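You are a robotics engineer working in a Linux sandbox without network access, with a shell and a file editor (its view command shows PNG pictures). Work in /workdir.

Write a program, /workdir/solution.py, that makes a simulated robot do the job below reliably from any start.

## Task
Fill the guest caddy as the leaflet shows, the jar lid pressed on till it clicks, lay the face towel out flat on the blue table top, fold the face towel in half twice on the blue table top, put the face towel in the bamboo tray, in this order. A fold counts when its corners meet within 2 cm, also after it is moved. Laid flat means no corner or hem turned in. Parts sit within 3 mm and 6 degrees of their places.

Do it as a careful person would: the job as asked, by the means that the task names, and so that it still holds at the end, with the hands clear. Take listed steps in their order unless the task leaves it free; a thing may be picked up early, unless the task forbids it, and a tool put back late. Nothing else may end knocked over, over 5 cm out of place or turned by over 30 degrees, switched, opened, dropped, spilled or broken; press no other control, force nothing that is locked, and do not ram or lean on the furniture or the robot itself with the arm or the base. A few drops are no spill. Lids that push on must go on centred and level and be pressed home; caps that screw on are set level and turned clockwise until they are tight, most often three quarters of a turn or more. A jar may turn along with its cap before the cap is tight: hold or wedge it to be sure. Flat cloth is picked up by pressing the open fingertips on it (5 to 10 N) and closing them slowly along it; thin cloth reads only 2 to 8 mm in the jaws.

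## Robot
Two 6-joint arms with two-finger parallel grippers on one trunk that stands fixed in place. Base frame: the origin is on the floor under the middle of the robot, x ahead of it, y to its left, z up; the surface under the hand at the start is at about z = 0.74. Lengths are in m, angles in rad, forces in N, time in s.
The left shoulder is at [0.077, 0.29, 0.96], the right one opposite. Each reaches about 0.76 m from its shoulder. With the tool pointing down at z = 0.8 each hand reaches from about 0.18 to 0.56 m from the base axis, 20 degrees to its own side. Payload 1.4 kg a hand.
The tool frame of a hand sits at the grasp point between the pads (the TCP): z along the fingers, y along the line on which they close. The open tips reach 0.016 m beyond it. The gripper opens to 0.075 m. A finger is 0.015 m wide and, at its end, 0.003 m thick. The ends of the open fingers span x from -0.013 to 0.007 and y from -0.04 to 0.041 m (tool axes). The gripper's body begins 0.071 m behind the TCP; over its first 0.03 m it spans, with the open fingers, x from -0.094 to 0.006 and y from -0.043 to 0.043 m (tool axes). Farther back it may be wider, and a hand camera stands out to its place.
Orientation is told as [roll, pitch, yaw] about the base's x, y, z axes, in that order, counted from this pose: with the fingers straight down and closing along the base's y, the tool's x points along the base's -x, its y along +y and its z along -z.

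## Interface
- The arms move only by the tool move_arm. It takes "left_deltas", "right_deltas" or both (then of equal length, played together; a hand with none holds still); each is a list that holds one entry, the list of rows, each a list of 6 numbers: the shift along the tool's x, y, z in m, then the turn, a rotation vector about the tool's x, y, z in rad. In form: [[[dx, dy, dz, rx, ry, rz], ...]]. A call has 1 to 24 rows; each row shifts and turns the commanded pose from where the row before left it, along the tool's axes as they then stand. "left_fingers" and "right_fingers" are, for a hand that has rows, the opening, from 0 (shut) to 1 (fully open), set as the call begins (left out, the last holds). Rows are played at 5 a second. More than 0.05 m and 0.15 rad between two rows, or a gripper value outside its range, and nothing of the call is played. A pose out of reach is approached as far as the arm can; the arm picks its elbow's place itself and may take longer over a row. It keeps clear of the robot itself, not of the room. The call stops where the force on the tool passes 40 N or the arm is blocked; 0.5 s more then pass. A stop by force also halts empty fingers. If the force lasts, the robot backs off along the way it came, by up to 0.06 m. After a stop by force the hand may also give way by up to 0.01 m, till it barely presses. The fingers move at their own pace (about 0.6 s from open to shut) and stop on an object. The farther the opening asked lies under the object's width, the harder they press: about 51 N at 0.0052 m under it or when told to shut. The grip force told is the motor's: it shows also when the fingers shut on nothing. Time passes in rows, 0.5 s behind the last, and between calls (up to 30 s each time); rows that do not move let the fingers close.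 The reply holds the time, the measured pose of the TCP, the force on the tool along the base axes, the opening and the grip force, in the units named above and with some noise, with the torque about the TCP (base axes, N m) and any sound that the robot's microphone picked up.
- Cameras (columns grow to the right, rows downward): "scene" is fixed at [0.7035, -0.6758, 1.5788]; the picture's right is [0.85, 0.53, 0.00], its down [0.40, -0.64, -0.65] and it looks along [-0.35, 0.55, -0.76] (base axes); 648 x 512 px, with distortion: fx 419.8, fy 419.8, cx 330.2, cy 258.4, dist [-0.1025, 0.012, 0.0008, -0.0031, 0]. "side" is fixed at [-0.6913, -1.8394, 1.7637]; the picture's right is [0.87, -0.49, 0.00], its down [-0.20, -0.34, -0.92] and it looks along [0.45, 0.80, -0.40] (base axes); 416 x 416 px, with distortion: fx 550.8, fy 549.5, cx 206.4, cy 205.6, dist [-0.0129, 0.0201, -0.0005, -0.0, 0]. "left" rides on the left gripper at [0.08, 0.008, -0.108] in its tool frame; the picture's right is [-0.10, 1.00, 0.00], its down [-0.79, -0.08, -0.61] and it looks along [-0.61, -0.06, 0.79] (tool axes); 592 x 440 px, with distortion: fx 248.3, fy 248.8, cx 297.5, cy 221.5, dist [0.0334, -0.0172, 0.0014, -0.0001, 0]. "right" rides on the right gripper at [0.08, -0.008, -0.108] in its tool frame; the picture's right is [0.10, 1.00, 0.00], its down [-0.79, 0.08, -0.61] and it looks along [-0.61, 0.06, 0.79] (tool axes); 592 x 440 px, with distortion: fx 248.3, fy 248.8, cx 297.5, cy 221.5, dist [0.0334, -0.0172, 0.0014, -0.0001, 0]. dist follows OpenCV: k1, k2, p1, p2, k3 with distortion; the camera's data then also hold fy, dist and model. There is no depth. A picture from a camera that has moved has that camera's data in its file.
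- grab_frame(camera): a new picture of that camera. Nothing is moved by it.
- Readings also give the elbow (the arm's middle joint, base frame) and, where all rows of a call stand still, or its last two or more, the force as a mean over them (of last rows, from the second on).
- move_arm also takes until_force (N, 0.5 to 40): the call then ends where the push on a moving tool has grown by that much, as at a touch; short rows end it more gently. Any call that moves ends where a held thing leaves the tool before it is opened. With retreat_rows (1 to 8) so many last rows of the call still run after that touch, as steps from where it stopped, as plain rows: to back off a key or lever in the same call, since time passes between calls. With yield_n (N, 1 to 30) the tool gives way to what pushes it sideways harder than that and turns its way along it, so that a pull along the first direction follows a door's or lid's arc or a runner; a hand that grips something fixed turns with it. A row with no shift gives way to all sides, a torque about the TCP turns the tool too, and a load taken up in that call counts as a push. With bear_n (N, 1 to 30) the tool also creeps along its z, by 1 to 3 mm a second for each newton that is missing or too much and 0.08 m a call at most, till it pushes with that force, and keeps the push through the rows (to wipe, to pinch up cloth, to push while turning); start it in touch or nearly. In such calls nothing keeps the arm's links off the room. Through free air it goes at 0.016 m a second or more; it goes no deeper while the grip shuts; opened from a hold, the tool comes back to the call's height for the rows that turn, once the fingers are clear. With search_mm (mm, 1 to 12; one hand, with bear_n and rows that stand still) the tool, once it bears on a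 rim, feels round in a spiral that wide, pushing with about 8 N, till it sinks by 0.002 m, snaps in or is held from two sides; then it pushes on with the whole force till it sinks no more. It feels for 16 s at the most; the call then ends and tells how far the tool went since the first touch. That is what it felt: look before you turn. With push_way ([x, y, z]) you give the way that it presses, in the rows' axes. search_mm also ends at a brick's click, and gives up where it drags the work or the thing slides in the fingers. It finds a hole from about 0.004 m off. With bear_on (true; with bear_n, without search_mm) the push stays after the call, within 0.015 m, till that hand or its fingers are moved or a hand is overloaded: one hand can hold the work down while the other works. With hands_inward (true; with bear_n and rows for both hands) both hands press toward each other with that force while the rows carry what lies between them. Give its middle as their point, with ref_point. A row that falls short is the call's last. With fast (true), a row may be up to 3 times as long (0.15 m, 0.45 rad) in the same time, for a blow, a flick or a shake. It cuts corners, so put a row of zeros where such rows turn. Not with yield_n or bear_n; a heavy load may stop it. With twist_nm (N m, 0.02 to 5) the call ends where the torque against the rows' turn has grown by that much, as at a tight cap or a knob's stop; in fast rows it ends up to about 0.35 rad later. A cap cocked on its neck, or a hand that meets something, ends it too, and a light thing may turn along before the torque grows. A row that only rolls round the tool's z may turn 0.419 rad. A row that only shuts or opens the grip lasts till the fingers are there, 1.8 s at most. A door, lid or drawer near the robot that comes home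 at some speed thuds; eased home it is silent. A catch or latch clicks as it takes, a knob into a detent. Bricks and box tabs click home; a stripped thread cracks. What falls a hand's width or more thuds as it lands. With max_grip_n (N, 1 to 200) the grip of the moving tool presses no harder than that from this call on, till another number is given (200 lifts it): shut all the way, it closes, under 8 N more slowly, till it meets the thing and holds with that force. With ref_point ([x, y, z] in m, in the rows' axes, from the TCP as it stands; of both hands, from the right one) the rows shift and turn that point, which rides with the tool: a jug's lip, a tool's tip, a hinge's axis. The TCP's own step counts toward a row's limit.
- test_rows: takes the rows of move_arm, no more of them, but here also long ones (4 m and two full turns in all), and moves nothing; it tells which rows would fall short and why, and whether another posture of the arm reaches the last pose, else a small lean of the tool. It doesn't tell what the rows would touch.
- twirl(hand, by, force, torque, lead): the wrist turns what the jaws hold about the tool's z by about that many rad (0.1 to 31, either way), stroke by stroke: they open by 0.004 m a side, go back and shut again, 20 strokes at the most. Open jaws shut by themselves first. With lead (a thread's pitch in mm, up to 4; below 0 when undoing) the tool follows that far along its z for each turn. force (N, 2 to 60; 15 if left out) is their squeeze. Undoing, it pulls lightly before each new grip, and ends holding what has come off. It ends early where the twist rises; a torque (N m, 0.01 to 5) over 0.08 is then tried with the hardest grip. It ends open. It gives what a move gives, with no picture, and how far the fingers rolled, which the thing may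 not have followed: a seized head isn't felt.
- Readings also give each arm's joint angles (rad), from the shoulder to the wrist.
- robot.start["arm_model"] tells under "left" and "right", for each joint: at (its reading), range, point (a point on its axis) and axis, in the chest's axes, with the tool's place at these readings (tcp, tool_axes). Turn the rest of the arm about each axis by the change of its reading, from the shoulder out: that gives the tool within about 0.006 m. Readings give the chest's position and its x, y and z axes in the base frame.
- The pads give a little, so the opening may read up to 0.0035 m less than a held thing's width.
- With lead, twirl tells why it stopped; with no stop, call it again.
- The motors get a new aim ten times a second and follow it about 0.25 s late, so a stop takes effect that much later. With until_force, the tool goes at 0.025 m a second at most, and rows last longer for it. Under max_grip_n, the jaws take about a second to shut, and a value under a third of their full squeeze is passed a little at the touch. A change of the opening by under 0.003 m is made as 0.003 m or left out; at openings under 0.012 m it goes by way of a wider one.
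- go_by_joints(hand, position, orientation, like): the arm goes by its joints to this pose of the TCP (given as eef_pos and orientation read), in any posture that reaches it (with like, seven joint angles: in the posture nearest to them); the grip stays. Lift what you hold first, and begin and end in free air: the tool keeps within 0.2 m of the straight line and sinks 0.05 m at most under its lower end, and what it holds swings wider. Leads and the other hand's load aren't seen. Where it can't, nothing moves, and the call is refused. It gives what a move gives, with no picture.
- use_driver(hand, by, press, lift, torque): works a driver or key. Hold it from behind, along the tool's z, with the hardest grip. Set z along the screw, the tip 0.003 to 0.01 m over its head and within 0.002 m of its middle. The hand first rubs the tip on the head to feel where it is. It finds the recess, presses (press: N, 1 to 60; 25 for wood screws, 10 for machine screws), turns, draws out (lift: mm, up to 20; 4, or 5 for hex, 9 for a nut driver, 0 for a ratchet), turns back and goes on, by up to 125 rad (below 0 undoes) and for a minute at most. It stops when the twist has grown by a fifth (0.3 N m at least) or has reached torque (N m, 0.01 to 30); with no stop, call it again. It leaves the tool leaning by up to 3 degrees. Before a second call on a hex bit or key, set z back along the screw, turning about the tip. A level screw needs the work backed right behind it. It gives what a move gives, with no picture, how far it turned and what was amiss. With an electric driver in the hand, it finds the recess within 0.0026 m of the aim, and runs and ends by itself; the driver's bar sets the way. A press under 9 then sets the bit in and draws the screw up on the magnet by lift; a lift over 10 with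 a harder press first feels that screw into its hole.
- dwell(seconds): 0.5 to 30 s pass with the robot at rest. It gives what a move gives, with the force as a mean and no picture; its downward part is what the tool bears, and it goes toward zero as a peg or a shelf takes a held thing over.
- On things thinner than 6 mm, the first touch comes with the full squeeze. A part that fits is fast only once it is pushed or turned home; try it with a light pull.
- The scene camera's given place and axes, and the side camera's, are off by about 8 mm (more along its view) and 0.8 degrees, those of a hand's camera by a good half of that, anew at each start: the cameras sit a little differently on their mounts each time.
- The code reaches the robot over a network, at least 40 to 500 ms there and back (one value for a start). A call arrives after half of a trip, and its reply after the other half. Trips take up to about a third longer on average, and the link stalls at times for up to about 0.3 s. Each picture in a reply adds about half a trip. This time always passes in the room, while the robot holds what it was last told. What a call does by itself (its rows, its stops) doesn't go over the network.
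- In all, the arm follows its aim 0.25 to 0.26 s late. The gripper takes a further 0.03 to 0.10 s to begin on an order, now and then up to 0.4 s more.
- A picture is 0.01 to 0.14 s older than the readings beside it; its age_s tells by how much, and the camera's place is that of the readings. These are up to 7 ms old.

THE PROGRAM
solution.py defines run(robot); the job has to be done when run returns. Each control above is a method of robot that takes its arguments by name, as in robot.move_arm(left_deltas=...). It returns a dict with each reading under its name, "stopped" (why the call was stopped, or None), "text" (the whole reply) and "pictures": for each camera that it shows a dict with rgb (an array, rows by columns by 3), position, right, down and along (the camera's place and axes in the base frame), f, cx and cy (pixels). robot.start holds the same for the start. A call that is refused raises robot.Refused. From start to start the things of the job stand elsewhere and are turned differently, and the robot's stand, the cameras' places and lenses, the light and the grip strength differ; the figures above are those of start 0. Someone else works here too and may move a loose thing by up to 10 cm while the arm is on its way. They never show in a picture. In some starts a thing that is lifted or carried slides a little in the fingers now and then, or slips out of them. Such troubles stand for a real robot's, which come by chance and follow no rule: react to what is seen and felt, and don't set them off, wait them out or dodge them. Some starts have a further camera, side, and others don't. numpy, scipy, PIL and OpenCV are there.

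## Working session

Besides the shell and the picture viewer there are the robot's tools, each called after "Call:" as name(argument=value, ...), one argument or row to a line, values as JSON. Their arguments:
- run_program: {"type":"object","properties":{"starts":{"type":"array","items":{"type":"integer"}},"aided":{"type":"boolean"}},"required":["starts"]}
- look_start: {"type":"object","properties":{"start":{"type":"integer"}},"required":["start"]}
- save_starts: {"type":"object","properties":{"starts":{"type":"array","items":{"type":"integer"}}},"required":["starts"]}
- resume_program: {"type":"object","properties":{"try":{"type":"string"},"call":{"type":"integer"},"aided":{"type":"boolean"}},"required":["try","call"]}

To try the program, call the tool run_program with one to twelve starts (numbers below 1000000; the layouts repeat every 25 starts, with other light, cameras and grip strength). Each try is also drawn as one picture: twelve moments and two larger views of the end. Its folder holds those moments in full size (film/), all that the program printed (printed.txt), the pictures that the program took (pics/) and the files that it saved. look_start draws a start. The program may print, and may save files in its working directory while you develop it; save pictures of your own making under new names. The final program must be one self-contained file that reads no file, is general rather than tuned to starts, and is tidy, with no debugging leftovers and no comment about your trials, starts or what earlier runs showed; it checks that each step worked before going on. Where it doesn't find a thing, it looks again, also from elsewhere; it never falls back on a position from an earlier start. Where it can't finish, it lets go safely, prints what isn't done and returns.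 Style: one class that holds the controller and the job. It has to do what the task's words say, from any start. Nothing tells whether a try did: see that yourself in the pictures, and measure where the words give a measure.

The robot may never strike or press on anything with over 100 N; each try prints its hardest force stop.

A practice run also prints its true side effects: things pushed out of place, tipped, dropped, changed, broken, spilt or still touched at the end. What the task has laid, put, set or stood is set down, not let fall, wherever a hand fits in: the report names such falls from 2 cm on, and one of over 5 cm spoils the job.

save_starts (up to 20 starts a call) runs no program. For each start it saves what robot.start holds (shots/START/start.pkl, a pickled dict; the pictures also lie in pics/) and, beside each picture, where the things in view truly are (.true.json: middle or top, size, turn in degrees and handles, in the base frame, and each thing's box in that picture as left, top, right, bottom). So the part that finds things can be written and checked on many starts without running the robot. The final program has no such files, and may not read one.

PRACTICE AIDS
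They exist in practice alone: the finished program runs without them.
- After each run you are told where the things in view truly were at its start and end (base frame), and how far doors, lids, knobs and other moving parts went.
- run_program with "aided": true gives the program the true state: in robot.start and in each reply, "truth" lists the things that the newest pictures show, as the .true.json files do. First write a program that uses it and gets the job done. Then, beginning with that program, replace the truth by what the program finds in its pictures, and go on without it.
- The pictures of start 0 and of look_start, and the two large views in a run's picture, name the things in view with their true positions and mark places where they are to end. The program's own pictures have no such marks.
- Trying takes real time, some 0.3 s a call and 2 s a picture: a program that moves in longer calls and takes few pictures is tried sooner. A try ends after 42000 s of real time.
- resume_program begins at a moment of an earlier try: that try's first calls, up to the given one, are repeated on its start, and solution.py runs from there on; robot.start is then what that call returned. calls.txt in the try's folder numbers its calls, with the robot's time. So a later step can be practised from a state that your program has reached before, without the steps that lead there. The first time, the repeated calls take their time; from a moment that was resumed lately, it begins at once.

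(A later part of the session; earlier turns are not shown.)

View /workdir/view/a.png

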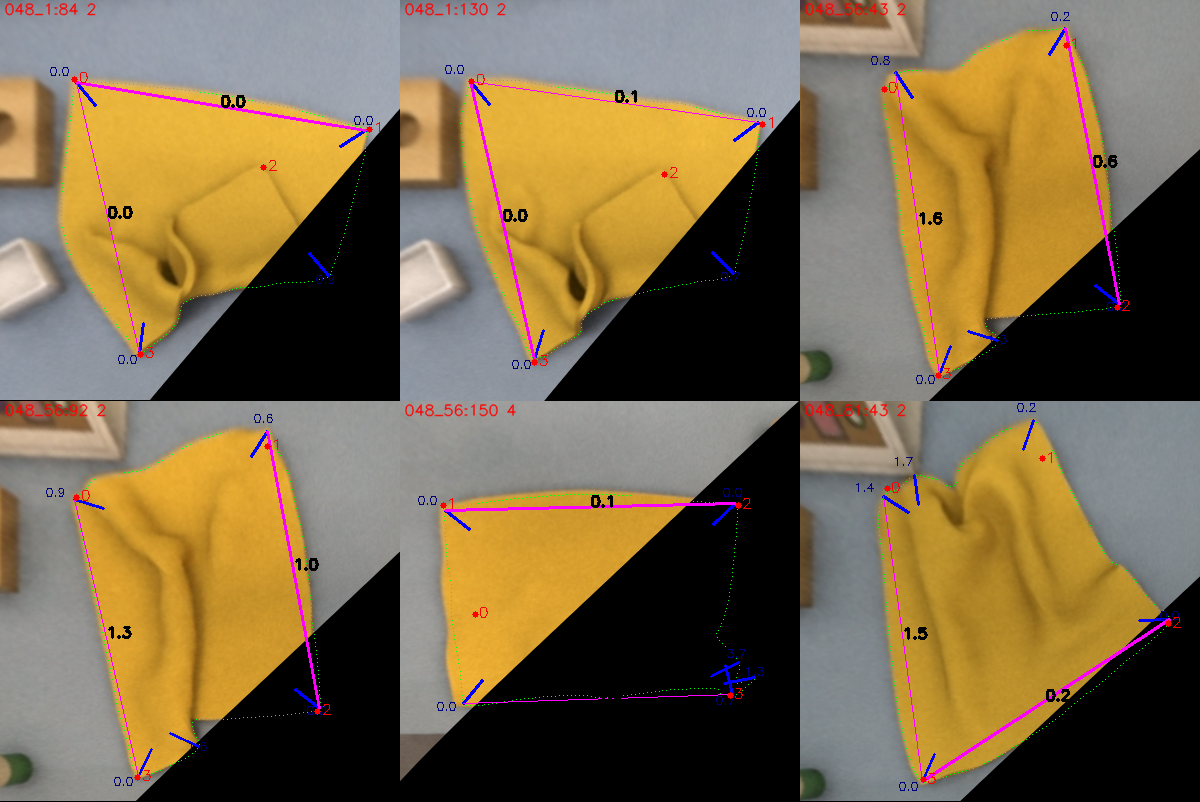

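```bash
cd /workdir; sed -n '/^\[84 147\] LAY/,/^\[118 /p' runs/048_start1/log.txt | cut -c1-200 | head -40;  sed -n '/^\[43 75\] LAY/,/^\[80 /p' runs/048_start56/log.txt | grep -E "near|grip" | cut -c1-200;  sed -n '/^\[37 67\] LAY/,/^\[71 /p' runs/048_start40/log.txt | grep -E "near|grip"| cut -c1-200
```

```text
[84 147] LAY {'left': ([575, 28], [-0.85, 0.45], [0.78, 0.0]), 'right': ([335, -30], [-0.14, 0.0], [0.79, 0.0])}
[90 159] settle err [-0.3, -0.2, -2.7] 
[92 161] settle err [-0.3, -1.7, -2.4] 
[94 166] grip [(0.0023, 59.8), (0.0, 27.5)]
[95 168] STOP stopped in row 3 (right hand): the held thing left the tool; the commanded pose is now the measured one
[96 169] grip [(0.0417, 0.1)]
[102 175] settle err [-2.2, -0.5, -1.1] 
[104 183] grip [(0.0, 22.7)]
[105 185] STOP stopped in row 2 (right hand): the held thing left the tool; the commanded pose is now the measured one
[106 187] grip [(0.0425, 0.0)]
[112 193] settle err [1.5, 0.4, -0.5] 
[114 201] grip [(0.0, 3.2)]
[115 203] STOP stopped in row 2 (right hand): the held thing left the tool; the commanded pose is now the measured one
[116 204] grip [(0.0417, 0.1)]
[117 206] TROUBLE lay missed the towel
[118 206] lay.end [[572, 29, 752], [546, -245, 743], [496, -147, 748], [308, -17, 746]] open 0.67 near [192, 110, 110, 229] wide 330 [2.3, 41.7] [[571, 30, 752]]
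[55 96] grip [(0.0, 43.4), (0.0, 43.2)]
[57 98] grip [(0.0416, 0.1), (0.0418, 0.0)]
[66 110] grip [(0.003, 55.6), (0.0, 42.8)]
[68 113] grip [(0.0421, 0.1)]
[76 127] grip [(0.0008, 2.7)]
[78 130] grip [(0.0418, 0.0)]
[80 131] lay.end [[501, 133, 748], [576, -41, 743], [311, -91, 748], [245, 89, 743]] open 0.68 near [189, 189, 192, 192] wide 356 [3.0, 41.8] [[506, 129, 754]]
[47 84] grip [(0.0035, 49.7), (0.0, 38.4)]
[49 86] grip [(0.0421, 0.2)]
[57 100] grip [(0.0043, 5.4)]
[59 103] grip [(0.0421, 0.1)]
[67 113] grip [(0.0, 39.4)]
[69 115] grip [(0.0425, 0.0)]
[71 117] lay.end [[452, 113, 743], [485, -30, 743], [502, -100, 748], [297, 41, 758]] open 0.34 near [147, 72, 72, 171] wide 249 [3.5, 42.5] [[298, 25, 758]]
```

```bash
cd /workdir; cat src/50_core.py src/55_move.py
```

```text
# ---------------------------------------------------------------------------- the controller

# What the filter holds.  For each arm: the lasting and the passing errors of its joint readings,
# the turn and shift of its camera on the mount, and the shift of the whole arm.  Then x, y and
# yaw of the caddy and of the tray.
LASTING = {"left": np.arange(0, 6), "right": np.arange(21, 27)}
PASSING = {"left": np.arange(6, 12), "right": np.arange(27, 33)}
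MOUNT = {"left": np.arange(12, 18), "right": np.arange(33, 39)}
SHIFT = {"left": np.arange(18, 21), "right": np.arange(39, 42)}
LANDMARK = {"caddy": np.arange(42, 45), "tray": np.arange(45, 48)}
PASSING_SPREAD = np.array([0.0015, 0.002, 0.002, 0.002, 0.002, 0.003])

STIFFNESS = np.array([80.0, 80.0, 80.0, 40.0, 10.0, 10.0])   # of the joints, N m per rad
LAG = np.array([0.005, 0.012, 0.008, 0.008, 0.006, 0.006])   # of a joint behind its aim, rad

# Where the hands look from at first: x, y, yaw and pitch.
LOOKOUTS = {
    "left": [(0.38, 0.26, 0.0, 0.25), (0.37, 0.42, 1.2, 0.0), (0.36, 0.2, -1.1, 0.0),
             (0.27, 0.44, 0.1, 0.0)],
    "right": [(0.29, -0.36, 0.0, 0.05), (0.39, -0.42, -0.9, 0.0), (0.38, -0.34, 0.9, 0.0),
              (0.39, -0.08, 0.8, 0.25)]}
PITCHES = (0.0, 0.15, 0.3, 0.45, 0.6, 0.7, -0.2, -0.4)


class GuestCaddyJob:
    """The robot's controller, and the job in terms of it."""

    def __init__(self, robot):
        self.robot, self.reading = robot, robot.start
        chest = np.array(robot.start["chest position"])
        self.arms = {hand: chain(robot.start["arm_model"][hand], chest) for hand in HANDS}
        self.aims = {hand: self.angles(hand) for hand in HANDS}
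        self.adrift = set()
        self.last_seen = dict(self.aims)
        self.mean, self.spread = np.zeros(48), np.zeros((48, 48))
        self.cameras, self.table = {}, {}
        for hand in HANDS:
            self.reset(LASTING[hand], [0.02, 0.02, 0.025, 0.05, 0.05, 0.05])
            self.reset(SHIFT[hand], [0.003] * 3)
            # Straight ahead of the shoulder the readings put the TCP within millimetres, so the
            # two errors largely cancel there.
            arm = self.arms[hand]
            ahead = reach(arm, at(arm.points[0] + [0.34, 0.0, 0.0], TABLE + 0.06), DOWN)[0]
            tcp, _, *joints = forward(arm, ahead)
            tie = np.eye(len(self.mean))
            tie[np.ix_(SHIFT[hand], LASTING[hand])] = -jacobian(tcp, *joints)[3:]
            self.spread = tie @ self.spread @ tie.T
            self.reset(PASSING[hand], PASSING_SPREAD)
            self.reset(MOUNT[hand], [0.008] * 3 + [0.005] * 3)
            view = make_view(robot.start["pictures"][hand])
            p, axes = self.read_pose(hand)
            self.cameras[hand] = ((view.place - p) @ axes, view.axes @ axes)
            self.table[hand] = np.array([130.0, 145.0, 160.0])
        self.fingers_seen = set()
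        self.things = {}
        self.held = {}
        self.table_front = self.leaflet = self.heap = None

    # ------------------------------------------------------------------------ where the arms are

    def read_pose(self, hand):
        turn = Rotation.from_euler("xyz", self.reading[hand + "_orientation"])
        return np.array(self.reading[hand + "_eef_pos"]), turn.as_matrix() @ DOWN

    def angles(self, hand, pose=None):
        """The joint angles that go with a pose as it is read, by default the present one."""
        arm = self.arms[hand]
        near = np.array(self.reading[hand + "_joint angles"])[arm.used]
        return inverse(arm, *(pose or self.read_pose(hand)), near, margin=-0.1)[0]

    def true_arm(self, hand):
        """The chain that turns the angles read into the true pose."""
        arm, shift = self.arms[hand], self.mean[SHIFT[hand]]
        zero = arm.zero - self.mean[LASTING[hand]] - self.mean[PASSING[hand]]
        return Record(**{**vars(arm), "zero": zero, "points": arm.points + shift,
                         "tcp": arm.tcp + shift})

    def pose(self, hand):
        """The TCP and the tool's axes as they truly are."""
        return forward(self.true_arm(hand), self.angles(hand))[:2]

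    def reset(self, entries, spread, mean=0.0):
        self.spread[entries, :] = self.spread[:, entries] = 0.0
        self.spread[entries, entries] = np.square(spread)
        self.mean[entries] = mean

    def learn(self, slope, before, fit):
        """Takes a fit into the filter; before is the covariance that the fit began with."""
        gain = self.spread @ slope.T @ np.linalg.inv(before)
        self.mean += gain @ fit.twist
        self.spread -= gain @ (before - fit.spread) @ gain.T
        self.spread = (self.spread + self.spread.T) / 2
        for name, entries in LANDMARK.items():
            if name in self.things:
                x, y, yaw = self.mean[entries]
                self.things[name] = Record(p=np.array([x, y, TABLE]), axes=yawed(yaw))

    def place_camera(self, view):
        """Gives a hand's view the place that its camera truly had, as far as that is known."""
        view.tcp, view.tool, *view.joints = forward(self.true_arm(view.hand), view.angles)
        (place, axes), mount = self.cameras[view.hand], self.mean[MOUNT[view.hand]]
        view.place = view.tcp + view.tool @ (place + mount[3:])
        view.axes = axes @ rot(mount[:3]).T @ view.tool.T

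    def view_slope(self, view, p, rides=False):
        """How the filter's entries turn and shift a thing at p in the view."""
        slope, hand = np.zeros((6, len(self.mean))), view.hand
        slope[:3, MOUNT[hand][:3]] = slope[3:, MOUNT[hand][3:]] = -view.tool
        slope[3:, MOUNT[hand][:3]] = skew(p - view.place) @ view.tool
        if not rides:
            slope[:, LASTING[hand]] = slope[:, PASSING[hand]] = -jacobian(p, *view.joints)
            slope[3:, SHIFT[hand]] = -np.eye(3)
        return slope

    # ------------------------------------------------------------------------ looking

    def picture(self, hand):
        """A picture from a hand; the best of a few where they come overexposed."""
        views = []
        while len(views) < 4 and all(glare(view) > 0.12 for view in views):
            views.append(make_view(self.robot.grab_frame(camera=hand)["pictures"][hand]))
        return min(views, key=glare)

    def look(self, hand):
        """A new picture from a hand, with all that it tells of the arm's errors taken in."""
        view = self.picture(hand)
        place, axes = self.cameras[hand]
        tool = view.axes.T @ axes
        view.hand, view.angles = hand, self.angles(hand, (view.place - tool @ place, tool))
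        kept = np.exp(-np.abs(view.angles - self.last_seen[hand]).max() / 0.3)
        entries = PASSING[hand]
        self.mean[entries] *= kept
        self.spread[entries, :] *= kept
        self.spread[:, entries] *= kept
        self.spread[entries, entries] += (1.05 - kept ** 2) * PASSING_SPREAD ** 2
        self.last_seen[hand] = view.angles
        self.place_camera(view)
        colour = table_colour(view)
        self.table[hand] = self.table[hand] if colour is None else colour
        balance(view, self.table[hand])
        if hand not in self.fingers_seen and self.reading[hand + "_opening"] > 0.074:
            self.see_fingers(view)
        view.own = hand_mask(view, self.reading[hand + "_opening"])
        view.landmarks = [name for name in LANDMARK if self.see_landmark(view, name)]
        return view

    def see_fingers(self, view):
        slope = self.view_slope(view, view.tcp, rides=True)
        before = slope @ self.spread @ slope.T + np.diag([0.004] * 3 + [0.0005] * 3) ** 2
        fit = fit_fingers(view, view.tcp, view.tool, before)
        if fit.share > 0.8:
            self.learn(slope, before, fit)
            self.place_camera(view)
            self.fingers_seen.add(view.hand)

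    def covered(self, view, *but):
        """Mask of what hides other things in the view: the robot and the parts."""
        things = [(name, thing.p, thing.axes) for name, thing in self.things.items()
                  if name in SEATS and name not in but and name not in self.held]
        for name, grip in self.held.items():
            if name not in but and grip.hand == view.hand:
                things.append((name, view.tcp + view.tool @ grip.p, view.tool @ grip.axes))
        return hidden_by(view, things)

    def see_landmark(self, view, name):
        """Fits the caddy or the tray where it is known to be; failing that, wherever it shows."""
        hidden, entries = self.covered(view), LANDMARK[name]
        mask = colour_mask(view, SHAPES[name].colours)
        if name in self.things:
            thing = self.things[name]
            if overlap(view, name, mask, hidden, thing.p, thing.axes)[1] < 0.3:
                return False
            self.spread[entries, entries] += np.square([0.0002, 0.0002, 0.001])
            found = locate(view, name, [self.mean[entries]], hidden)
            if found and self.fit_landmark(view, name, hidden, found):
                return True
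        found = locate(view, name, blob_seeds(view, name, hidden, on_table), hidden)
        if found is None or found.score < 0.45:
            return False
        saved = self.mean.copy(), self.spread.copy(), dict(self.things)
        yaw = wrap(heading(found.axes[:, 0]), min(SHAPES[name].period, np.pi))
        for half_turn in (0.0, np.pi)[:1 + (name == "caddy")]:
            found.axes = yawed(yaw + half_turn)
            self.reset(entries, [0.1, 0.1, 0.3], [*found.p[:2], yaw + half_turn])
            self.things[name] = found
            if self.fit_landmark(view, name, hidden, found, least=130):
                return True
        self.mean, self.spread, self.things = saved
        return False

    def fit_landmark(self, view, name, hidden, start, least=50):
        thing = self.things[name]
        slope = self.view_slope(view, thing.p)
        slope[[3, 4, 2], LANDMARK[name]] = 1.0
        before = slope @ self.spread @ slope.T + np.diag([0.001] * 3 + [0.0002] * 3) ** 2
        fit = fit_thing(view, name, thing.p, thing.axes, before, hidden, start)
        surprise = fit.twist @ np.linalg.solve(before, fit.twist)
        if fit.share < 0.6 or fit.count < least or surprise > 60:
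            return False
        self.learn(slope, before, fit)
        self.place_camera(view)
        return True

    # ------------------------------------------------------------------------ moving

    def play(self, aims, fingers=None, **options):
        """Takes the hands' aims through lists of joint angles, one row each; tells of a stop."""
        aims = {hand: np.array([self.aims[hand], *angles]) for hand, angles in aims.items()}
        while True:
            rows = {hand: self.rows(hand, angles) for hand, angles in aims.items()}
            long = np.any([(norm(r[:, :3]) > 0.048) | (norm(r[:, 3:]) > 0.145)
                           for r in rows.values()], 0)
            if not long.any():
                break
            i = np.flatnonzero(long)
            aims = {hand: np.insert(q, i + 1, (q[i] + q[i + 1]) / 2, 0) for hand, q in aims.items()}
        for hand, opening in (fingers or {}).items():
            options[hand + "_fingers"] = float(np.clip(opening / OPENING, 0.0, 1.0))
        for first in range(0, len(long), 24):
            for hand in aims:
                options[hand + "_deltas"] = [rows[hand][first:first + 24].tolist()]
            self.reading = self.robot.move_arm(**options)
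            stop = self.reading["stopped"] or next(
                (key for key in self.reading if "out of reach" in key), None)
            for hand in aims:
                self.aims[hand] = aims[hand][:first + 25][-1]
                if stop or "bear_n" in options:
                    self.aims[hand] = self.angles(hand)
                    self.adrift.add(hand)
            if stop:
                break
        return stop

    def rows(self, hand, angles):
        poses = [forward(self.arms[hand], q)[:2] for q in angles]
        return np.array([[*(p2 - p1) @ axes1, *rotvec(axes1.T @ axes2)]
                         for (p1, axes1), (p2, axes2) in zip(poses, poses[1:])])

    def force(self, hand):
        return np.array(self.reading.get(hand + "_mean force", self.reading[hand + "_wrist_force"]))

    def route(self, hand, poses, counts):
        """Joint angles along even arcs round the shoulder through true poses, in so many steps."""
        arm, angles = self.true_arm(hand), [self.angles(hand)]
        for (p, axes), count in zip(poses, counts):
            begin, (end, miss) = angles[-1], reach(arm, p, axes, 0.02)
            if miss > 0.004:
                raise Trouble(f"the {hand} hand cannot reach {np.round(p, 3)}")
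            here, there = (forward(arm, q)[0] - arm.points[0] for q in (begin, end))
            swing = wrap(heading(there) - heading(here))
            for share in np.arange(1, count + 1) / count:
                q = begin + share * (end - begin)
                offset = yawed(share * swing) @ (here + share * (there @ yawed(swing) - here))
                angles.append(inverse(arm, arm.points[0] + offset, forward(arm, q)[1], q, 0.02)[0])
        return np.array(angles)

    def routes(self, paths, step):
        """Routes of equal length for hands that move together."""
        counts = []
        for hand, poses in paths.items():
            stops = [self.pose(hand), *poses]
            counts.append([max(1.0, norm(p2 - p1) / step, norm(rotvec(axes2 @ axes1.T)) / 0.12)
                           for (p1, axes1), (p2, axes2) in zip(stops, stops[1:])])
        counts = np.ceil(np.max(counts, 0) - 1e-3).astype(int)
        return {hand: self.route(hand, poses, counts) for hand, poses in paths.items()}

    def move(self, paths, step=0.035, press=0.0, rest=0, **options):
        """Moves hands through their lists of true poses, ahead of the joints' friction.

        With press they then push down with that force; rest adds rows that stand still.
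        """
        routes, aims = self.routes(paths, step), {}
        for hand, angles in routes.items():
            lag, aims[hand] = np.clip(self.aims[hand] - angles[0], -LAG, LAG), []
            for before, q in zip(angles, angles[1:]):
                lag = np.clip(lag + 4 * (q - before), -LAG, LAG)
                aims[hand].append(q + lag)
            if press:
                push = self.give(hand, angles[-1], -press * UP)
                aims[hand] += [aims[hand][-1] + push * share for share in (0.34, 0.67, 1.0)]
            aims[hand] += aims[hand][-1:] * rest
        stop = self.play(aims, **options)
        if not stop and not press and "bear_n" not in options:
            # After a stop the robot's aim is only roughly known; a free move shows where it is.
            for hand in self.adrift & set(paths):
                self.aims[hand] = self.aims[hand] + self.angles(hand) - routes[hand][-1]
            self.adrift -= set(paths)
        return stop

    def give(self, hand, q, force):
        """How far the aim has to lie beyond the joints for the tool to push with a force."""
        tcp, _, *joints = forward(self.arms[hand], q)
        return force @ jacobian(tcp, *joints)[3:] / STIFFNESS

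    def settle(self, hand, pose, within=0.001, tries=3):
        """Nudges a free hand till its readings put it at the pose."""
        for _ in range(tries):
            p, axes = self.pose(hand)
            if norm((pose[0] - p) * [1, 1, 0.5]) < within and norm(rotvec(pose[1] @ axes.T)) < 0.02:
                break
            q = self.angles(hand)
            wanted = inverse(self.true_arm(hand), *pose, q)[0]
            self.play({hand: [self.aims[hand] + wanted - q]})

    def go(self, hand, *poses, opening=None, **options):
        fingers = None if opening is None else {hand: opening}
        return self.move({hand: poses}, fingers=fingers, **options)

    def grip(self, openings, rows=3, **options):
        """Opens or shuts fingers while the hands stand still."""
        return self.play({hand: [self.aims[hand]] * rows for hand in openings}, openings, **options)
```

```bash
cd /workdir; cat > dev/t_miss.py <<'E'
# t_miss.py cols run_start:from:to ... : for each cloth grip in the range: the last near view from above, with where the finger ends came down
from lib import *
ims=[];labs=[]
for a in sys.argv[2:]:
    r,lo,hi=a.split(':'); r=r.replace('_','_start'); D=run_log(r); calls=D['calls']; S=states(r)
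    for n in range(int(lo),int(hi)):
        name,kw,rr=calls[n-1]
        if name=='move_arm' and kw.get('max_grip_n')==50:
            for h in HANDS:
                if h+'_fingers' not in kw: continue
                k=next(k for k in range(n,0,-1) if calls[k-1][0]=='grab_frame' and calls[k-1][1]['camera']==h)
                J=job_at(D,S,k); v=J.look(h); J.reading=calls[n-2][2]; p,ax=J.pose(h); tip=J.tip(h)
                o,px=top([v],tip[:2],.07,s=1500)
                t=next((towel_truth(c[2]) for c in calls[n-1::-1] if towel_truth(c[2])),None)
                for s in (1,-1): cv2.line(o,*[tuple(px(tip+s*.021*ax[:,1]+d*.0075*ax[:,0]).astype(int).tolist()) for d in (1,-1)],(255,0,0),2)
                for c in t['own_corners']: dots(o,px(c),1,(0,0,255),3)
                ims.append(o); labs.append('%s %s j%.1f z%d'%(r[-2:]+':%d'%n,h[0],1000*rr[h+'_opening'],1000*tip[2]))
montage(ims,int(sys.argv[1]),'/workdir/view/a.png',1.0,None,labs)
E
python dev/t_miss.py 6 048_1:45:117 048_56:20:80 048_40:40:70
```

```text
Traceback (most recent call last):
  File "/workdir/dev/t_miss.py", line 12, in <module>
    J=job_at(D,S,k); v=J.look(h); J.reading=calls[n-2][2]; p,ax=J.pose(h); tip=J.tip(h)
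  File "/workdir/dev/lib.py", line 64, in job_at
    J=GuestCaddyJob.__new__(GuestCaddyJob); vars(J).update(pickle.loads(S[k])); J.robot=Fake(D['start']); J.robot.r=D['calls'][k-1][2]
                                                                        ~^^^
KeyError: 87
```

View /workdir/view/a.png

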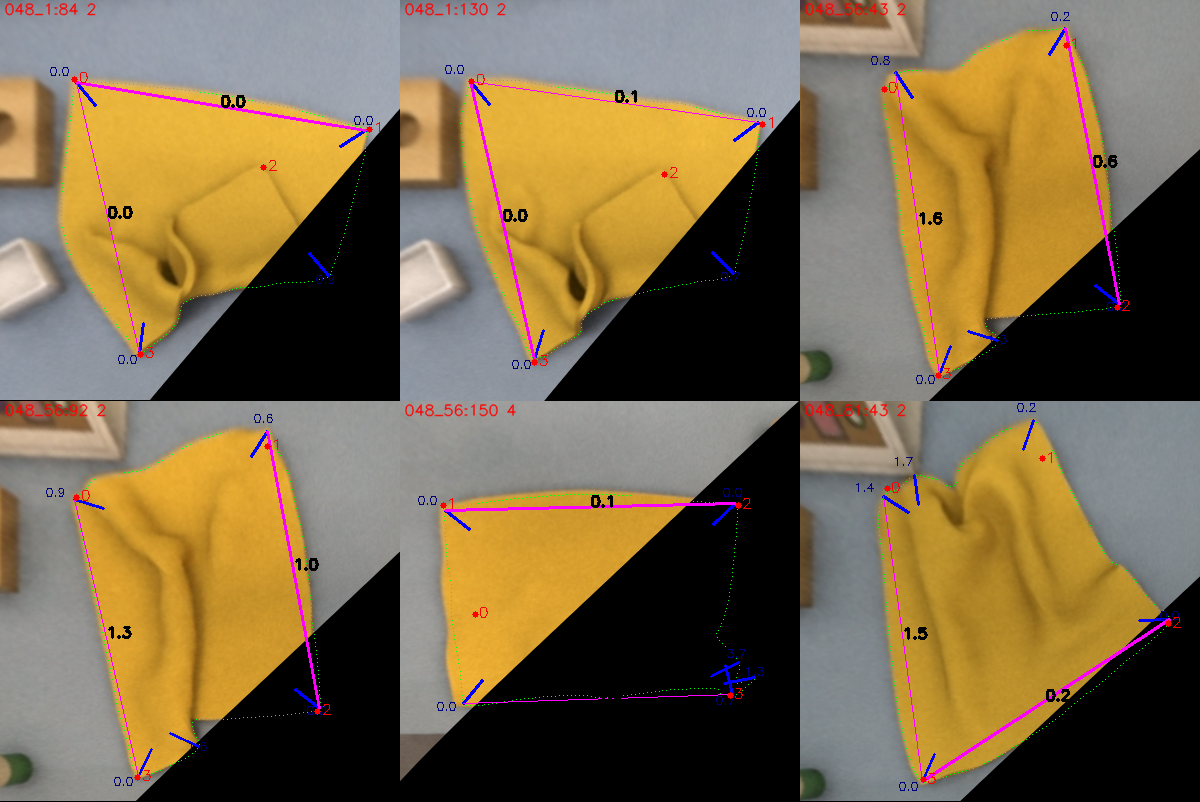

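```bash
cd /workdir; sed -i "s/and calls\[k-1\]\[1\]\['camera'\]==h)/and calls[k-1][1]['camera']==h and k in S)/" dev/t_miss.py; python dev/t_miss.py 6 048_1:45:117 048_56:20:80 048_40:40:70
```

```text
(no output)
```

View /workdir/view/a.png

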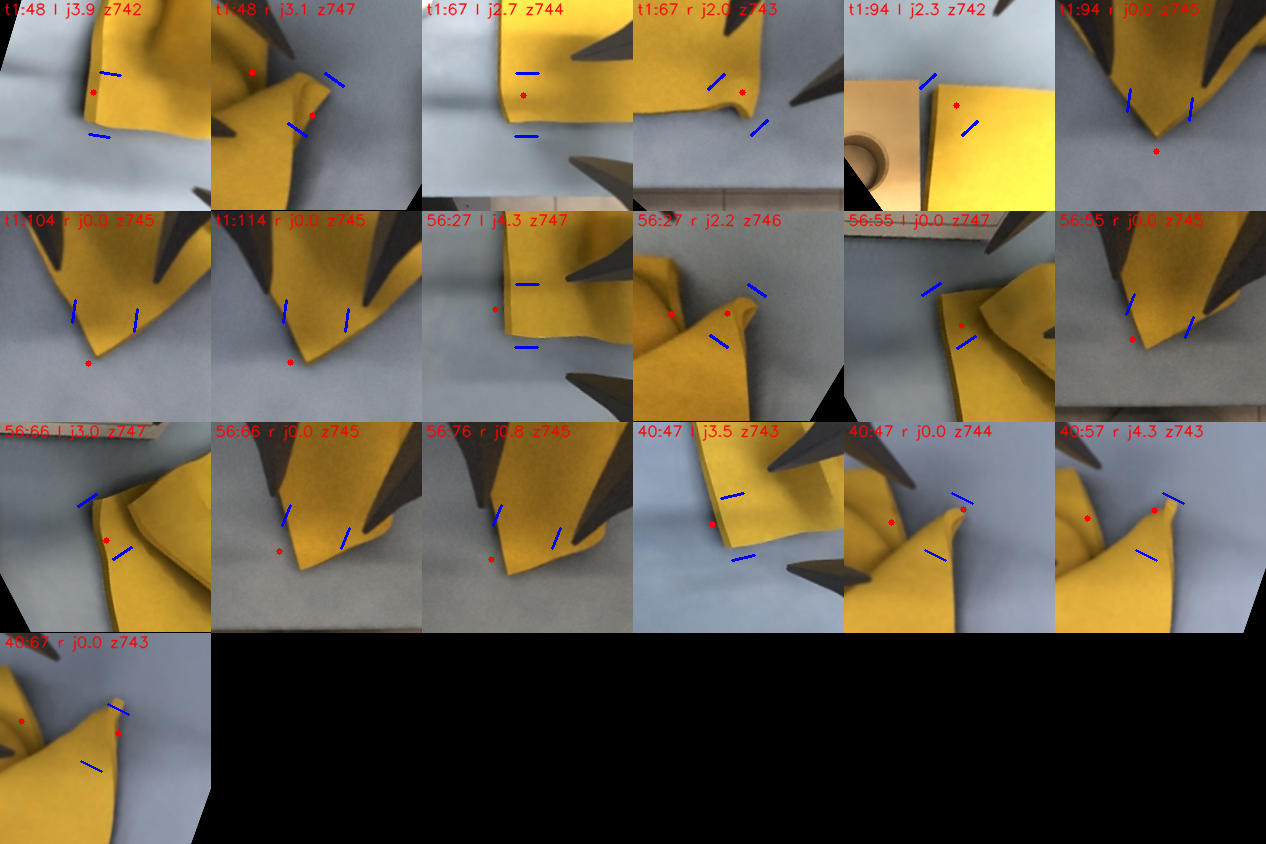

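```bash
cd /workdir; cat > dev/t_press.py <<'E'
from lib import *
for d in sorted(glob.glob('/workdir/runs/%s_start*'%sys.argv[1])):
    r=d.split('/')[-1]; D=pickle.load(open(d+'/log.pkl','rb')); calls=D['calls']; S=states(r); D['start']=run_log(r)['start'] if 'arms' not in D else D['start']
    for n in range(3,len(calls)):
        name,kw,rr=calls[n-1]
        if name=='move_arm' and kw.get('max_grip_n')==50 and len(kw.get('left_deltas',kw.get('right_deltas'))[0])==3:
            k=max(k for k in S if k<=n); J=job_at(D,S,k)
            for h in HANDS:
                if h+'_fingers' not in kw: continue
                o=[]
                for m in (n-3,n-2,n-1):
                    J.reading=calls[m][2]; o.append((J.tip(h),J.force(h),J.attitude(h)))
                after=calls[n][2].get(h+'_opening',-1)
                print('%s:%d %s xy %4d,%4d att %5.2f %5.2f %5.2f z %d %d %d fz %5.1f %5.1f %5.1f jaws %.1f %.1f %s'%(r[9:],n,h[0],*(1000*o[1][0][:2]),*o[1][2],*[1000*x[0][2] for x in o],*[x[1][2] for x in o],1000*rr[h+'_opening'],1000*after,'MISS'*(after<.0017)))
E
python dev/t_press.py 048 > /tmp/p.txt; grep MISS /tmp/p.txt; echo; grep -v MISS /tmp/p.txt | awk 'NR%4==0' | head -30; wc -l /tmp/p.txt
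```

```text
1:94 r xy  338, -27 att -0.13  0.00 -0.00 z 771 744 744 fz   1.0   9.1   8.9 jaws 0.0 0.0 MISS
1:104 r xy  342, -23 att -0.15  0.00 -0.00 z 773 745 745 fz  -0.7   7.8   7.7 jaws 0.0 0.0 MISS
1:114 r xy  343, -25 att -0.14  0.00 -0.00 z 773 745 745 fz  -0.8   6.7   7.4 jaws 0.0 0.0 MISS
1:142 r xy  332, -22 att -0.31  0.00  0.01 z 772 746 746 fz   0.1   6.0   8.1 jaws 0.0 0.0 MISS
1:150 r xy  338, -22 att -0.31  0.00  0.00 z 774 745 745 fz   1.4   7.4   9.0 jaws 0.0 0.0 MISS
1:159 r xy  344, -18 att -0.31  0.00  0.01 z 773 746 746 fz   2.1   7.2   7.9 jaws 0.0 0.0 MISS
15:41 r xy  472, -71 att  1.14  0.14  0.01 z 773 741 741 fz   1.5   7.5   7.4 jaws 0.0 0.0 MISS
31:26 r xy  568, -83 att  1.16  0.45  0.00 z 770 745 745 fz   0.6   9.0   9.8 jaws 0.0 0.0 MISS
40:47 r xy  474, -69 att  1.12  0.15  0.00 z 769 743 743 fz  -1.0   7.4   8.2 jaws 0.0 0.0 MISS
40:57 r xy  477, -78 att  1.14  0.15  0.00 z 767 743 743 fz  -0.8  10.0   8.6 jaws 4.3 0.0 MISS
40:67 r xy  473, -86 att  1.13  0.14  0.01 z 767 743 743 fz  -0.1   7.5   8.4 jaws 0.0 0.0 MISS
51:67 r xy  310,-276 att -0.77 -0.00 -0.01 z 771 741 741 fz   1.3   5.9   5.5 jaws 0.0 0.0 MISS
56:55 l xy  522, 132 att -0.99  0.31  0.00 z 770 747 747 fz   0.0  10.8   9.3 jaws 0.0 0.0 MISS
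56:55 r xy  262,  76 att -0.37 -0.19  0.00 z 772 745 745 fz   0.7   7.5   8.8 jaws 0.0 0.0 MISS
56:66 r xy  269,  79 att -0.38 -0.19  0.00 z 775 745 745 fz   1.8   7.1   7.8 jaws 0.0 0.0 MISS
56:76 r xy  277,  82 att -0.37 -0.19  0.00 z 769 746 745 fz  -1.0   6.9   7.2 jaws 0.8 0.3 MISS
56:101 l xy  530, 137 att -0.29  0.16  0.00 z 770 753 751 fz   0.5   9.2   9.5 jaws 0.0 0.0 MISS
56:101 r xy  262,  79 att -0.44  0.00  0.01 z 774 745 745 fz   2.0   7.2   8.1 jaws 0.0 0.0 MISS
56:112 l xy  534, 128 att -0.29  0.16  0.00 z 773 753 752 fz   0.5   9.7   9.7 jaws 0.0 0.0 MISS
56:112 r xy  269,  77 att -0.45  0.00  0.00 z 773 744 744 fz   0.5   7.2   7.5 jaws 0.0 0.0 MISS
65:27 r xy  477, -67 att  1.13  0.15  0.00 z 768 747 747 fz   0.6   9.7   9.8 jaws 0.0 0.0 MISS
81:83 r xy  408,-145 att  1.63  0.30 -0.00 z 771 744 743 fz   1.7   7.0   8.1 jaws 0.0 0.0 MISS

1:67 r xy  310,-274 att -0.82 -0.01 -0.01 z 772 743 743 fz  -0.6   8.2   8.0 jaws 2.0 2.0 
15:51 r xy  479, -72 att  1.13  0.16  0.01 z 771 744 744 fz   0.4   7.7   7.7 jaws 4.0 4.0 
15:99 r xy  502,  60 att  1.30  0.60  0.00 z 777 745 744 fz   0.7  10.0   7.5 jaws 2.2 1.9 
26:90 r xy  536,-287 att  0.96  0.15 -0.00 z 772 744 743 fz   0.1   8.0   8.2 jaws 3.1 2.8 
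31:55 r xy  227,-140 att -0.91 -0.20 -0.00 z 773 744 745 fz   0.5   9.8   8.8 jaws 3.8 3.5 
40:91 l xy  296,  25 att -1.15 -0.00 -0.00 z 773 743 743 fz   1.3   8.2   8.6 jaws 3.1 3.1 
40:146 l xy  372,  97 att -1.58  0.30 -0.01 z 772 742 742 fz   1.6   9.3   7.7 jaws 3.9 3.9 
51:67 l xy  306, -24 att -1.53  0.00 -0.00 z 772 744 744 fz  -0.3   8.3   8.4 jaws 4.0 4.0 
56:27 l xy  418,  36 att -1.58  0.00 -0.00 z 774 747 747 fz   0.8  10.1   8.4 jaws 4.3 4.3 
56:125 r xy  273,  75 att -0.45  0.01 -0.00 z 770 744 744 fz   0.5   7.0   6.8 jaws 3.8 3.8 
56:190 r xy  244,-162 att -1.45 -0.01  0.01 z 775 746 746 fz   2.1  10.5  10.5 jaws 5.4 4.3 
6:44 r xy  257,-147 att  1.60 -0.01  0.01 z 773 743 742 fz   1.5   7.2   7.2 jaws 3.7 3.7 
65:37 r xy  476, -72 att  1.13  0.15  0.00 z 767 750 752 fz  -0.1  10.5  11.1 jaws 4.9 4.9 
65:78 r xy  254,-125 att  0.77 -0.01 -0.00 z 772 746 746 fz   0.9   8.4   9.9 jaws 6.3 4.9 
65:119 r xy  252,-122 att  1.61 -0.01  0.01 z 772 746 747 fz   1.0   7.9   8.8 jaws 2.8 2.8 
76:73 r xy  453,-276 att  1.57  0.30  0.01 z 770 742 742 fz  -0.2   8.2   8.4 jaws 3.8 3.5 
81:52 r xy  407,-128 att  2.39  0.01  0.00 z 773 741 741 fz   1.3   7.8   6.4 jaws 2.5 2.5 
90:42 r xy  476, -69 att  1.07  0.14  0.00 z 773 747 747 fz   1.1  11.6   9.1 jaws 2.3 2.3 
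96 /tmp/p.txt
```

```bash
cd /workdir; cat src/57_plan.py src/37_body.py; cat dev/t_dry.py
```

```text
    # ------------------------------------------------------------------------ choosing poses

    def solids(self, *but):
        return [solid_of(name, thing) for name, thing in self.things.items()
                if name not in but and name not in self.held] + [self.leaflet] * bool(self.leaflet)

    def reaches(self, hand, *poses, opening=OPENING):
        """Whether the arm takes these poses with something to spare."""
        arm = self.true_arm(hand)
        for p, axes in poses:
            if norm(p - 0.22 * axes[:, 2] - arm.points[1]) > 0.56:
                return False
            q, miss = reach(arm, p, axes, 0.08)
            if (miss > 5e-4 or body_gap(self.arms[hand], q, opening) < 0.0
                    or inverse(arm, p + 0.012 * unit(p - arm.points[1]), axes, q, 0.08)[1] > 5e-4):
                return False
        return True

    def room(self, hand, pose, opening, rise, solids):
        """The gap that a hand keeps on its way down to a pose; -1 where it cannot get there."""
        poses = [raised(pose, height) for height in {0.0, rise / 2, rise}]
        least = min(gaps(hand_points(*pose, opening), solids).min() for pose in poses)
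        return least if least > 0 and self.reaches(hand, *poses, opening=opening) else -1.0

    def apart(self, poses, opening=OPENING):
        return arms_gap(self.arms, {hand: reach(self.true_arm(hand), *poses[hand])[0]
                                    for hand in HANDS}, opening)

    def bearing(self, hand, p):
        return heading(at(p, 0.0) - self.arms[hand].points[0])

    def lifted(self, hand, pose, level):
        """The pose raised to a level, and drawn in or out as far as the arm needs for that."""
        p, axes = pose
        inward = unit(at(self.arms[hand].points[0] - p, 0.0))
        for pull in sorted(np.arange(-0.08, 0.2, 0.02), key=abs):
            high = at(p, max(p[2], level)) + pull * inward, axes
            if self.reaches(hand, high):
                return high
        return pose

    def leeway(self, paths, opening):
        """By how much moving hands keep farther from things than they should; below 0 if not."""
        routes = self.routes(paths, 0.02)
        arms = {hand: self.true_arm(hand) for hand in HANDS}
        angles, solids, table = {hand: self.angles(hand) for hand in HANDS}, self.solids(), []
        solids += [self.heap] if self.heap else []
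        for stage in zip(*routes.values()):
            angles.update(zip(routes, stage))
            row = [[arms_gap(self.arms, angles, opening) + 0.01]]
            for hand in routes:
                p, axes, joints, _ = forward(arms[hand], angles[hand])
                points = [hand_points(p, axes, opening)] + [
                    (np.vstack(SHAPES[name].bodies) @ grip.axes.T + grip.p) @ axes.T + p
                    for name, grip in self.held.items() if grip.hand == hand]
                row += [[body_gap(self.arms[hand], angles[hand], opening) + 0.01],
                        gaps(np.vstack(points), solids), gaps(joints[3:], solids) - 0.04]
            table.append(np.concatenate(row))
        wanted = np.minimum(0.02, np.minimum(table[0], table[-1]) - 0.004)
        return (np.array(table) - wanted).min()

    def travel(self, goals, opening=None):
        """Takes hands to their poses by the lowest way that is clear."""
        fingers = None if opening is None else dict.fromkeys(goals, opening)
        width = opening or max(self.reading[hand + "_opening"] for hand in goals)
        for _ in range(2):
            ways = []
            for level in (0.0, 0.86, 0.9, 0.95, 1.0):
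                paths = {hand: [self.lifted(hand, pose, level) for pose in (self.pose(hand), goal)]
                         * (level > 0) + [goal] for hand, goal in goals.items()}
                ways.append((self.leeway(paths, width), paths))
                if ways[-1][0] >= 0:
                    break
            leeway, paths = max(ways, key=lambda way: way[0])
            if leeway < -0.012:
                raise Trouble("no clear way for the " + " and ".join(goals) + " hand")
            stop = self.move(paths, fingers=fingers)
            if not stop or all(norm(self.pose(hand)[0] - goals[hand][0]) < 0.012 for hand in goals):
                return
            if "out of reach" not in stop:
                break
        raise Trouble(stop)

    def vantage(self, hand, points):
        """A pose from which the hand's camera shows most of the points, steeply and from near."""
        place, camera = self.cameras[hand]
        shoulder = self.arms[hand].points[0]
        facing, poses, costs = self.bearing(hand, points.mean(0)), [], []
        spots = np.array([at(shoulder + far * yawed(facing + swing)[:, 0], z) for far, swing, z in product(
            np.arange(0.2, 0.56, 0.04), (-0.6, -0.3, 0.0, 0.3, 0.6), (0.92, 0.96, 1.0, 1.04, 1.08))])
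        for yaw, pitch in product(np.arange(-1.6, 1.61, 0.4), (-0.15, 0.0, 0.15, 0.3, 0.45)):
            axes = tool_axes(facing + yaw, pitch)
            eyes = spots + axes @ place
            rays = points - eyes[:, None]
            x, y, depth = np.moveaxis(rays @ axes @ camera.T, -1, 0)
            x, y = np.abs(x) / np.maximum(depth, 0.01), y / np.maximum(depth, 0.01)
            shown = (x < 1.1) & (np.abs(y) < 0.82) & ((y < -0.15) | (x > np.minimum(0.55 + 0.75 * y, 0.8)))
            cost = 3 * (1 - shown.mean(1)) + (norm(rays[..., :2]) / -rays[..., 2]).mean(1) \
                + norm(rays).mean(1)
            poses += [(spot, axes) for spot in spots]
            costs += list(np.where(eyes[:, 0] > STAND.half[0] + 0.01, cost, np.inf))
        return next(poses[i] for i in np.argsort(costs)
                    if self.room(hand, poses[i], OPENING, 0.0, self.solids()) > 0.025)

    def rest_pose(self, hand):
        return np.array([0.29, SIDE[hand] * 0.42, 0.99]), tool_axes(SIDE[hand] * 0.3, 0.05)

    def park(self, *hands):
        """Takes empty hands out to their own sides."""
        goals = {hand: self.rest_pose(hand) for hand in hands
                 if norm(self.pose(hand)[0] - self.rest_pose(hand)[0]) > 0.03}
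        if goals:
            if arms_gap(self.arms, {hand: self.angles(hand) for hand in HANDS}, OPENING) < 0.025:
                self.move({hand: [self.lifted(hand, (p + [0.0, SIDE[hand] * 0.03, 0.02], axes), 0.0)]
                           for hand in HANDS for p, axes in [self.pose(hand)]}, step=0.015)
            self.travel(goals, OPENING)


# ---------------------------------------------------------------------------- keeping clear

TIP = np.array([0.001, 0.0, 0.016])   # middle of the fingers' ends, in the tool frame
PAD = np.array([-0.002, 0.0, 0.016])  # where the pads take a part, at their ends


def block(x, y, z, step=0.018):
    """Points all over a box, given by its ranges."""
    lines = [np.linspace(low, high, int((high - low) / step) + 2) for low, high in (x, y, z)]
    return np.array(list(product(*lines)))


HAND_BODY = np.vstack([
    block((-0.094, 0.007), (-0.046, 0.046), (-0.1, -0.06)),
    block((-0.076, -0.012), (-0.032, 0.032), (-0.22, -0.1), 0.03),
    block((-0.022, 0.022), (-0.03, 0.03), (-0.025, 0.0), 0.015) @ rot([0.0, 0.66, 0.0])
    + [0.08, 0.0, -0.108],
    block((0.0, 0.055), (-0.012, 0.012), (-0.145, -0.115))])
# Cuts through a finger: z, how far its front stands out along -x, and its thickness.
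FINGER_CUTS = [(0.016, 0.006, 0.003), (0.008, 0.014, 0.0045), (-0.004, 0.026, 0.007),
               (-0.014, 0.037, 0.011), (-0.024, 0.048, 0.015), (-0.035, 0.062, 0.025),
               (-0.045, 0.075, 0.035), (-0.06, 0.094, 0.035)]
FINGER = np.vstack([block((-front, 0.008), (0.0, thick), (z, z), 0.01)
                    for z, front, thick in FINGER_CUTS])


def hand_points(p, axes, opening):
    finger = FINGER + [0.0, opening / 2, 0.0]
    return np.vstack([HAND_BODY, finger, finger * [1, -1, 1]]) @ axes.T + p


def hand_mask(view, opening):
    """Where the view's own hand hides the room."""
    canvas, level = np.zeros_like(view.dark), FINGER[:, 2]
    pieces = [FINGER[(level <= low[0]) & (level >= high[0])] + [0.0, opening / 2, 0.0]
              for low, high in zip(FINGER_CUTS, FINGER_CUTS[1:])]
    draw_bodies(canvas, view, pieces + [piece * [1, -1, 1] for piece in pieces]
                + [block((-0.094, 0.007), (-0.075, 0.075), (-0.1, -0.06), 0.2)],
                view.tcp, view.tool)
    thick = cv2.morphologyEx(view.dark, cv2.MORPH_OPEN, np.ones((25, 25), np.uint8))
    thick[:len(thick) // 2] = 0
    return (cv2.dilate(canvas, np.ones((13, 13), np.uint8)) & view.dark
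            | cv2.erode(canvas, np.ones((9, 9), np.uint8)) | thick)


def solid(p, axes, size, corner=0.0):
    """A box with rounded upright edges; p is the middle of its foot, size as for a shape."""
    return Record(middle=p + axes[:, 2] * size[2] / 2, axes=axes, corner=corner,
                  half=np.array([size[0] - corner, size[1] - corner, size[2] / 2]))


def solid_of(name, thing):
    size = SHAPES[name].size
    return solid(thing.p, thing.axes, size, 0.0 if SHAPES[name].period else size[0])


def gaps(points, solids):
    """The least distance from the points to each of the solids; below zero inside it."""
    least = []
    for box in solids:
        out = np.abs((points - box.middle) @ box.axes) - box.half
        aside = norm(np.maximum(out[:, :2], 0)) + np.minimum(out[:, :2].max(1), 0) - box.corner
        out = np.column_stack([aside, out[:, 2]])
        least.append((norm(np.maximum(out, 0)) + np.minimum(out.max(1), 0)).min())
    return np.array(least or [np.inf])


def body_gap(arm, q, opening):
    """The gap between a hand and the robot's stand, its trunk and its own upper arm."""
    p, axes, joints, _ = forward(arm, q)
    upper = resampled(np.vstack([joints[0] - 0.05 * UP, joints[:3]]), 0.02, closed=False)[0]
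    return min(cdist(HAND_BODY @ axes.T + p, upper).min() - 0.055,
               gaps(hand_points(p, axes, opening), [STAND, TRUNK]).min())


def arms_gap(arms, angles, opening):
    """The gap between the two arms at these joint angles."""
    balls = []
    for hand in HANDS:
        p, axes, joints, _ = forward(arms[hand], angles[hand])
        links, points = resampled(joints[1:], 0.025, closed=False)[0], hand_points(p, axes, opening)
        balls.append((np.vstack([links, points]),
                      np.repeat([0.057, 0.01], [len(links), len(points)])))
    (left, left_radii), (right, right_radii) = balls
    return (cdist(left, right) - left_radii[:, None] - right_radii).min()


STAND = solid(np.array([0.0, 0.0, 0.77]), np.eye(3), (0.166, 0.465, 0.102))
TRUNK = solid(np.array([0.0, 0.0, 0.81]), np.eye(3), (0.065, 0.065, 0.8))


def leaflet_solid(ends, table):
    """The leaflet, which leans back from a lower edge of which this much was seen.  It may go on
    from either end, to its full width or as far as the map does not show bare table."""
    length, way = norm(ends[1] - ends[0]), unit(ends[1] - ends[0])
    more = np.arange(0.0, max(0.42 - length, 0.0) + 0.005, 0.005)[:, None]
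    for i, outward in enumerate((-way, way)):
        x, y = ((ends[i] + more * outward - 0.02 * turned_left(way) - PLAN[0, 0]) / 0.001).T
        bare = map_coordinates(cv2.blur(table, (15, 15)), [x, y], order=0) > 0.6
        ends[i] += more[np.argmax(bare) if bare.any() else -1] * outward
    axes = yawed(heading(way) - np.pi / 2) @ rot([0.0, 0.63, 0.0])
    return solid(at(ends.mean(0), TABLE) + 0.03 * axes[:, 0], axes,
                 (0.03, norm(ends[1] - ends[0]) / 2 + 0.005, 0.33))


def tip_at(tip, axes):
    """The pose that puts the fingers' ends at a place."""
    return tip - axes @ TIP, axes


def raised(pose, height):
    return pose[0] + height * UP, pose[1]


def pose_of(spot):
    return tip_at(spot.tip, tool_axes(*spot.attitude))


def plan_cost(plan):
    return sum(option.cost for option in plan.values())
from t_flip import *
import traceback
def dry(J):
    "perfect kinematic tracking; notes leans and gaps"
    J.reading=dict(J.reading); J.notes=[]; J.gap=1; J.rows_n=0
    def play(aims,fingers=None,**o):
        for i in range(len(next(iter(aims.values())))):
            for h,a in aims.items(): J.aims[h]=np.array(a[i])
            J.gap=min(J.gap,arms_gap(J.arms,J.aims,.03)); J.rows_n+=1
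        for h in aims:
            q=J.aims[h]; p,ax=forward(J.arms[h],q)[:2]
            J.reading[h+'_eef_pos']=p; J.reading[h+'_orientation']=Rotation.from_matrix(ax@DOWN).as_euler('xyz')
            full=np.array(J.reading[h+'_joint angles'],float); full[J.arms[h].used]=q; J.reading[h+'_joint angles']=full
        for h,w in (fingers or {}).items(): J.reading[h+'_opening']=max(w,.004)
    J.play=play; J.look=lambda h:Record(landmarks=['tray','caddy']); J.give=lambda h,q,f:np.zeros(6)
    al=J.aloft
    def aloft(h,tips,atts):
        r=al(h,tips,atts); lean=max(norm(rotvec(a@tool_axes(*t).T)) for (p,a),t in zip(r,atts))
        bad=sum(not J.reaches(h,p,opening=.01) for p in r)
        if lean>.05 or bad: J.notes.append('%s%d:%.1f%s'%(h[0],J.step,lean,'!%d'%bad if bad else ''))
        J.step+=1; return r
    J.aloft=aloft
    lp=J.let_slip
    def ls(o,*a): J.notes.append("[%s]"%" ".join("%.2f"%J.attitude(h)[2] for h in o)); return lp(o,*a)
    J.let_slip=ls
    sp=J.spot
    def spot(h,*a,**k):
        r=sp(h,*a,**k); J.notes.append('%s p%s'%(h[0],r and r.attitude[1])); return r
    J.spot=spot
import lib
LAG[:]=0
square_corner=lambda v,c,z=0:c.xy
GuestCaddyJob.scoop.__globals__['square_corner']=square_corner
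if __name__=='__main__':
  for s in [int(a) for a in sys.argv[1:]] or [1,2,3,5,7,12,14,17,18,19,21,22]:
    J=full_job(s); dry(J); sq=J.towel_place(); pts=sq; print(s,'front %.3f'%J.table_front,'near',sq[0],sq[1])
    for f in (J.fold_once,J.fold_again,J.put_in_tray):
        J.notes=[];J.step=0;J.gap=1;J.rows_n=0;t0=time.time()
        try: pts=f(pts,sq); pts=np.roll(pts,-np.argmin(pts@[1,-1]),0)
        except Trouble as e: J.notes.append('TROUBLE %s'%e)
        print('   ',f.__name__[:9],' '.join(J.notes),'gap %.3f rows %d cpu %.1f'%(J.gap,J.rows_n,time.time()-t0))
        if 'TROUBLE' in ''.join(J.notes): break
        J.park('left','right')
```

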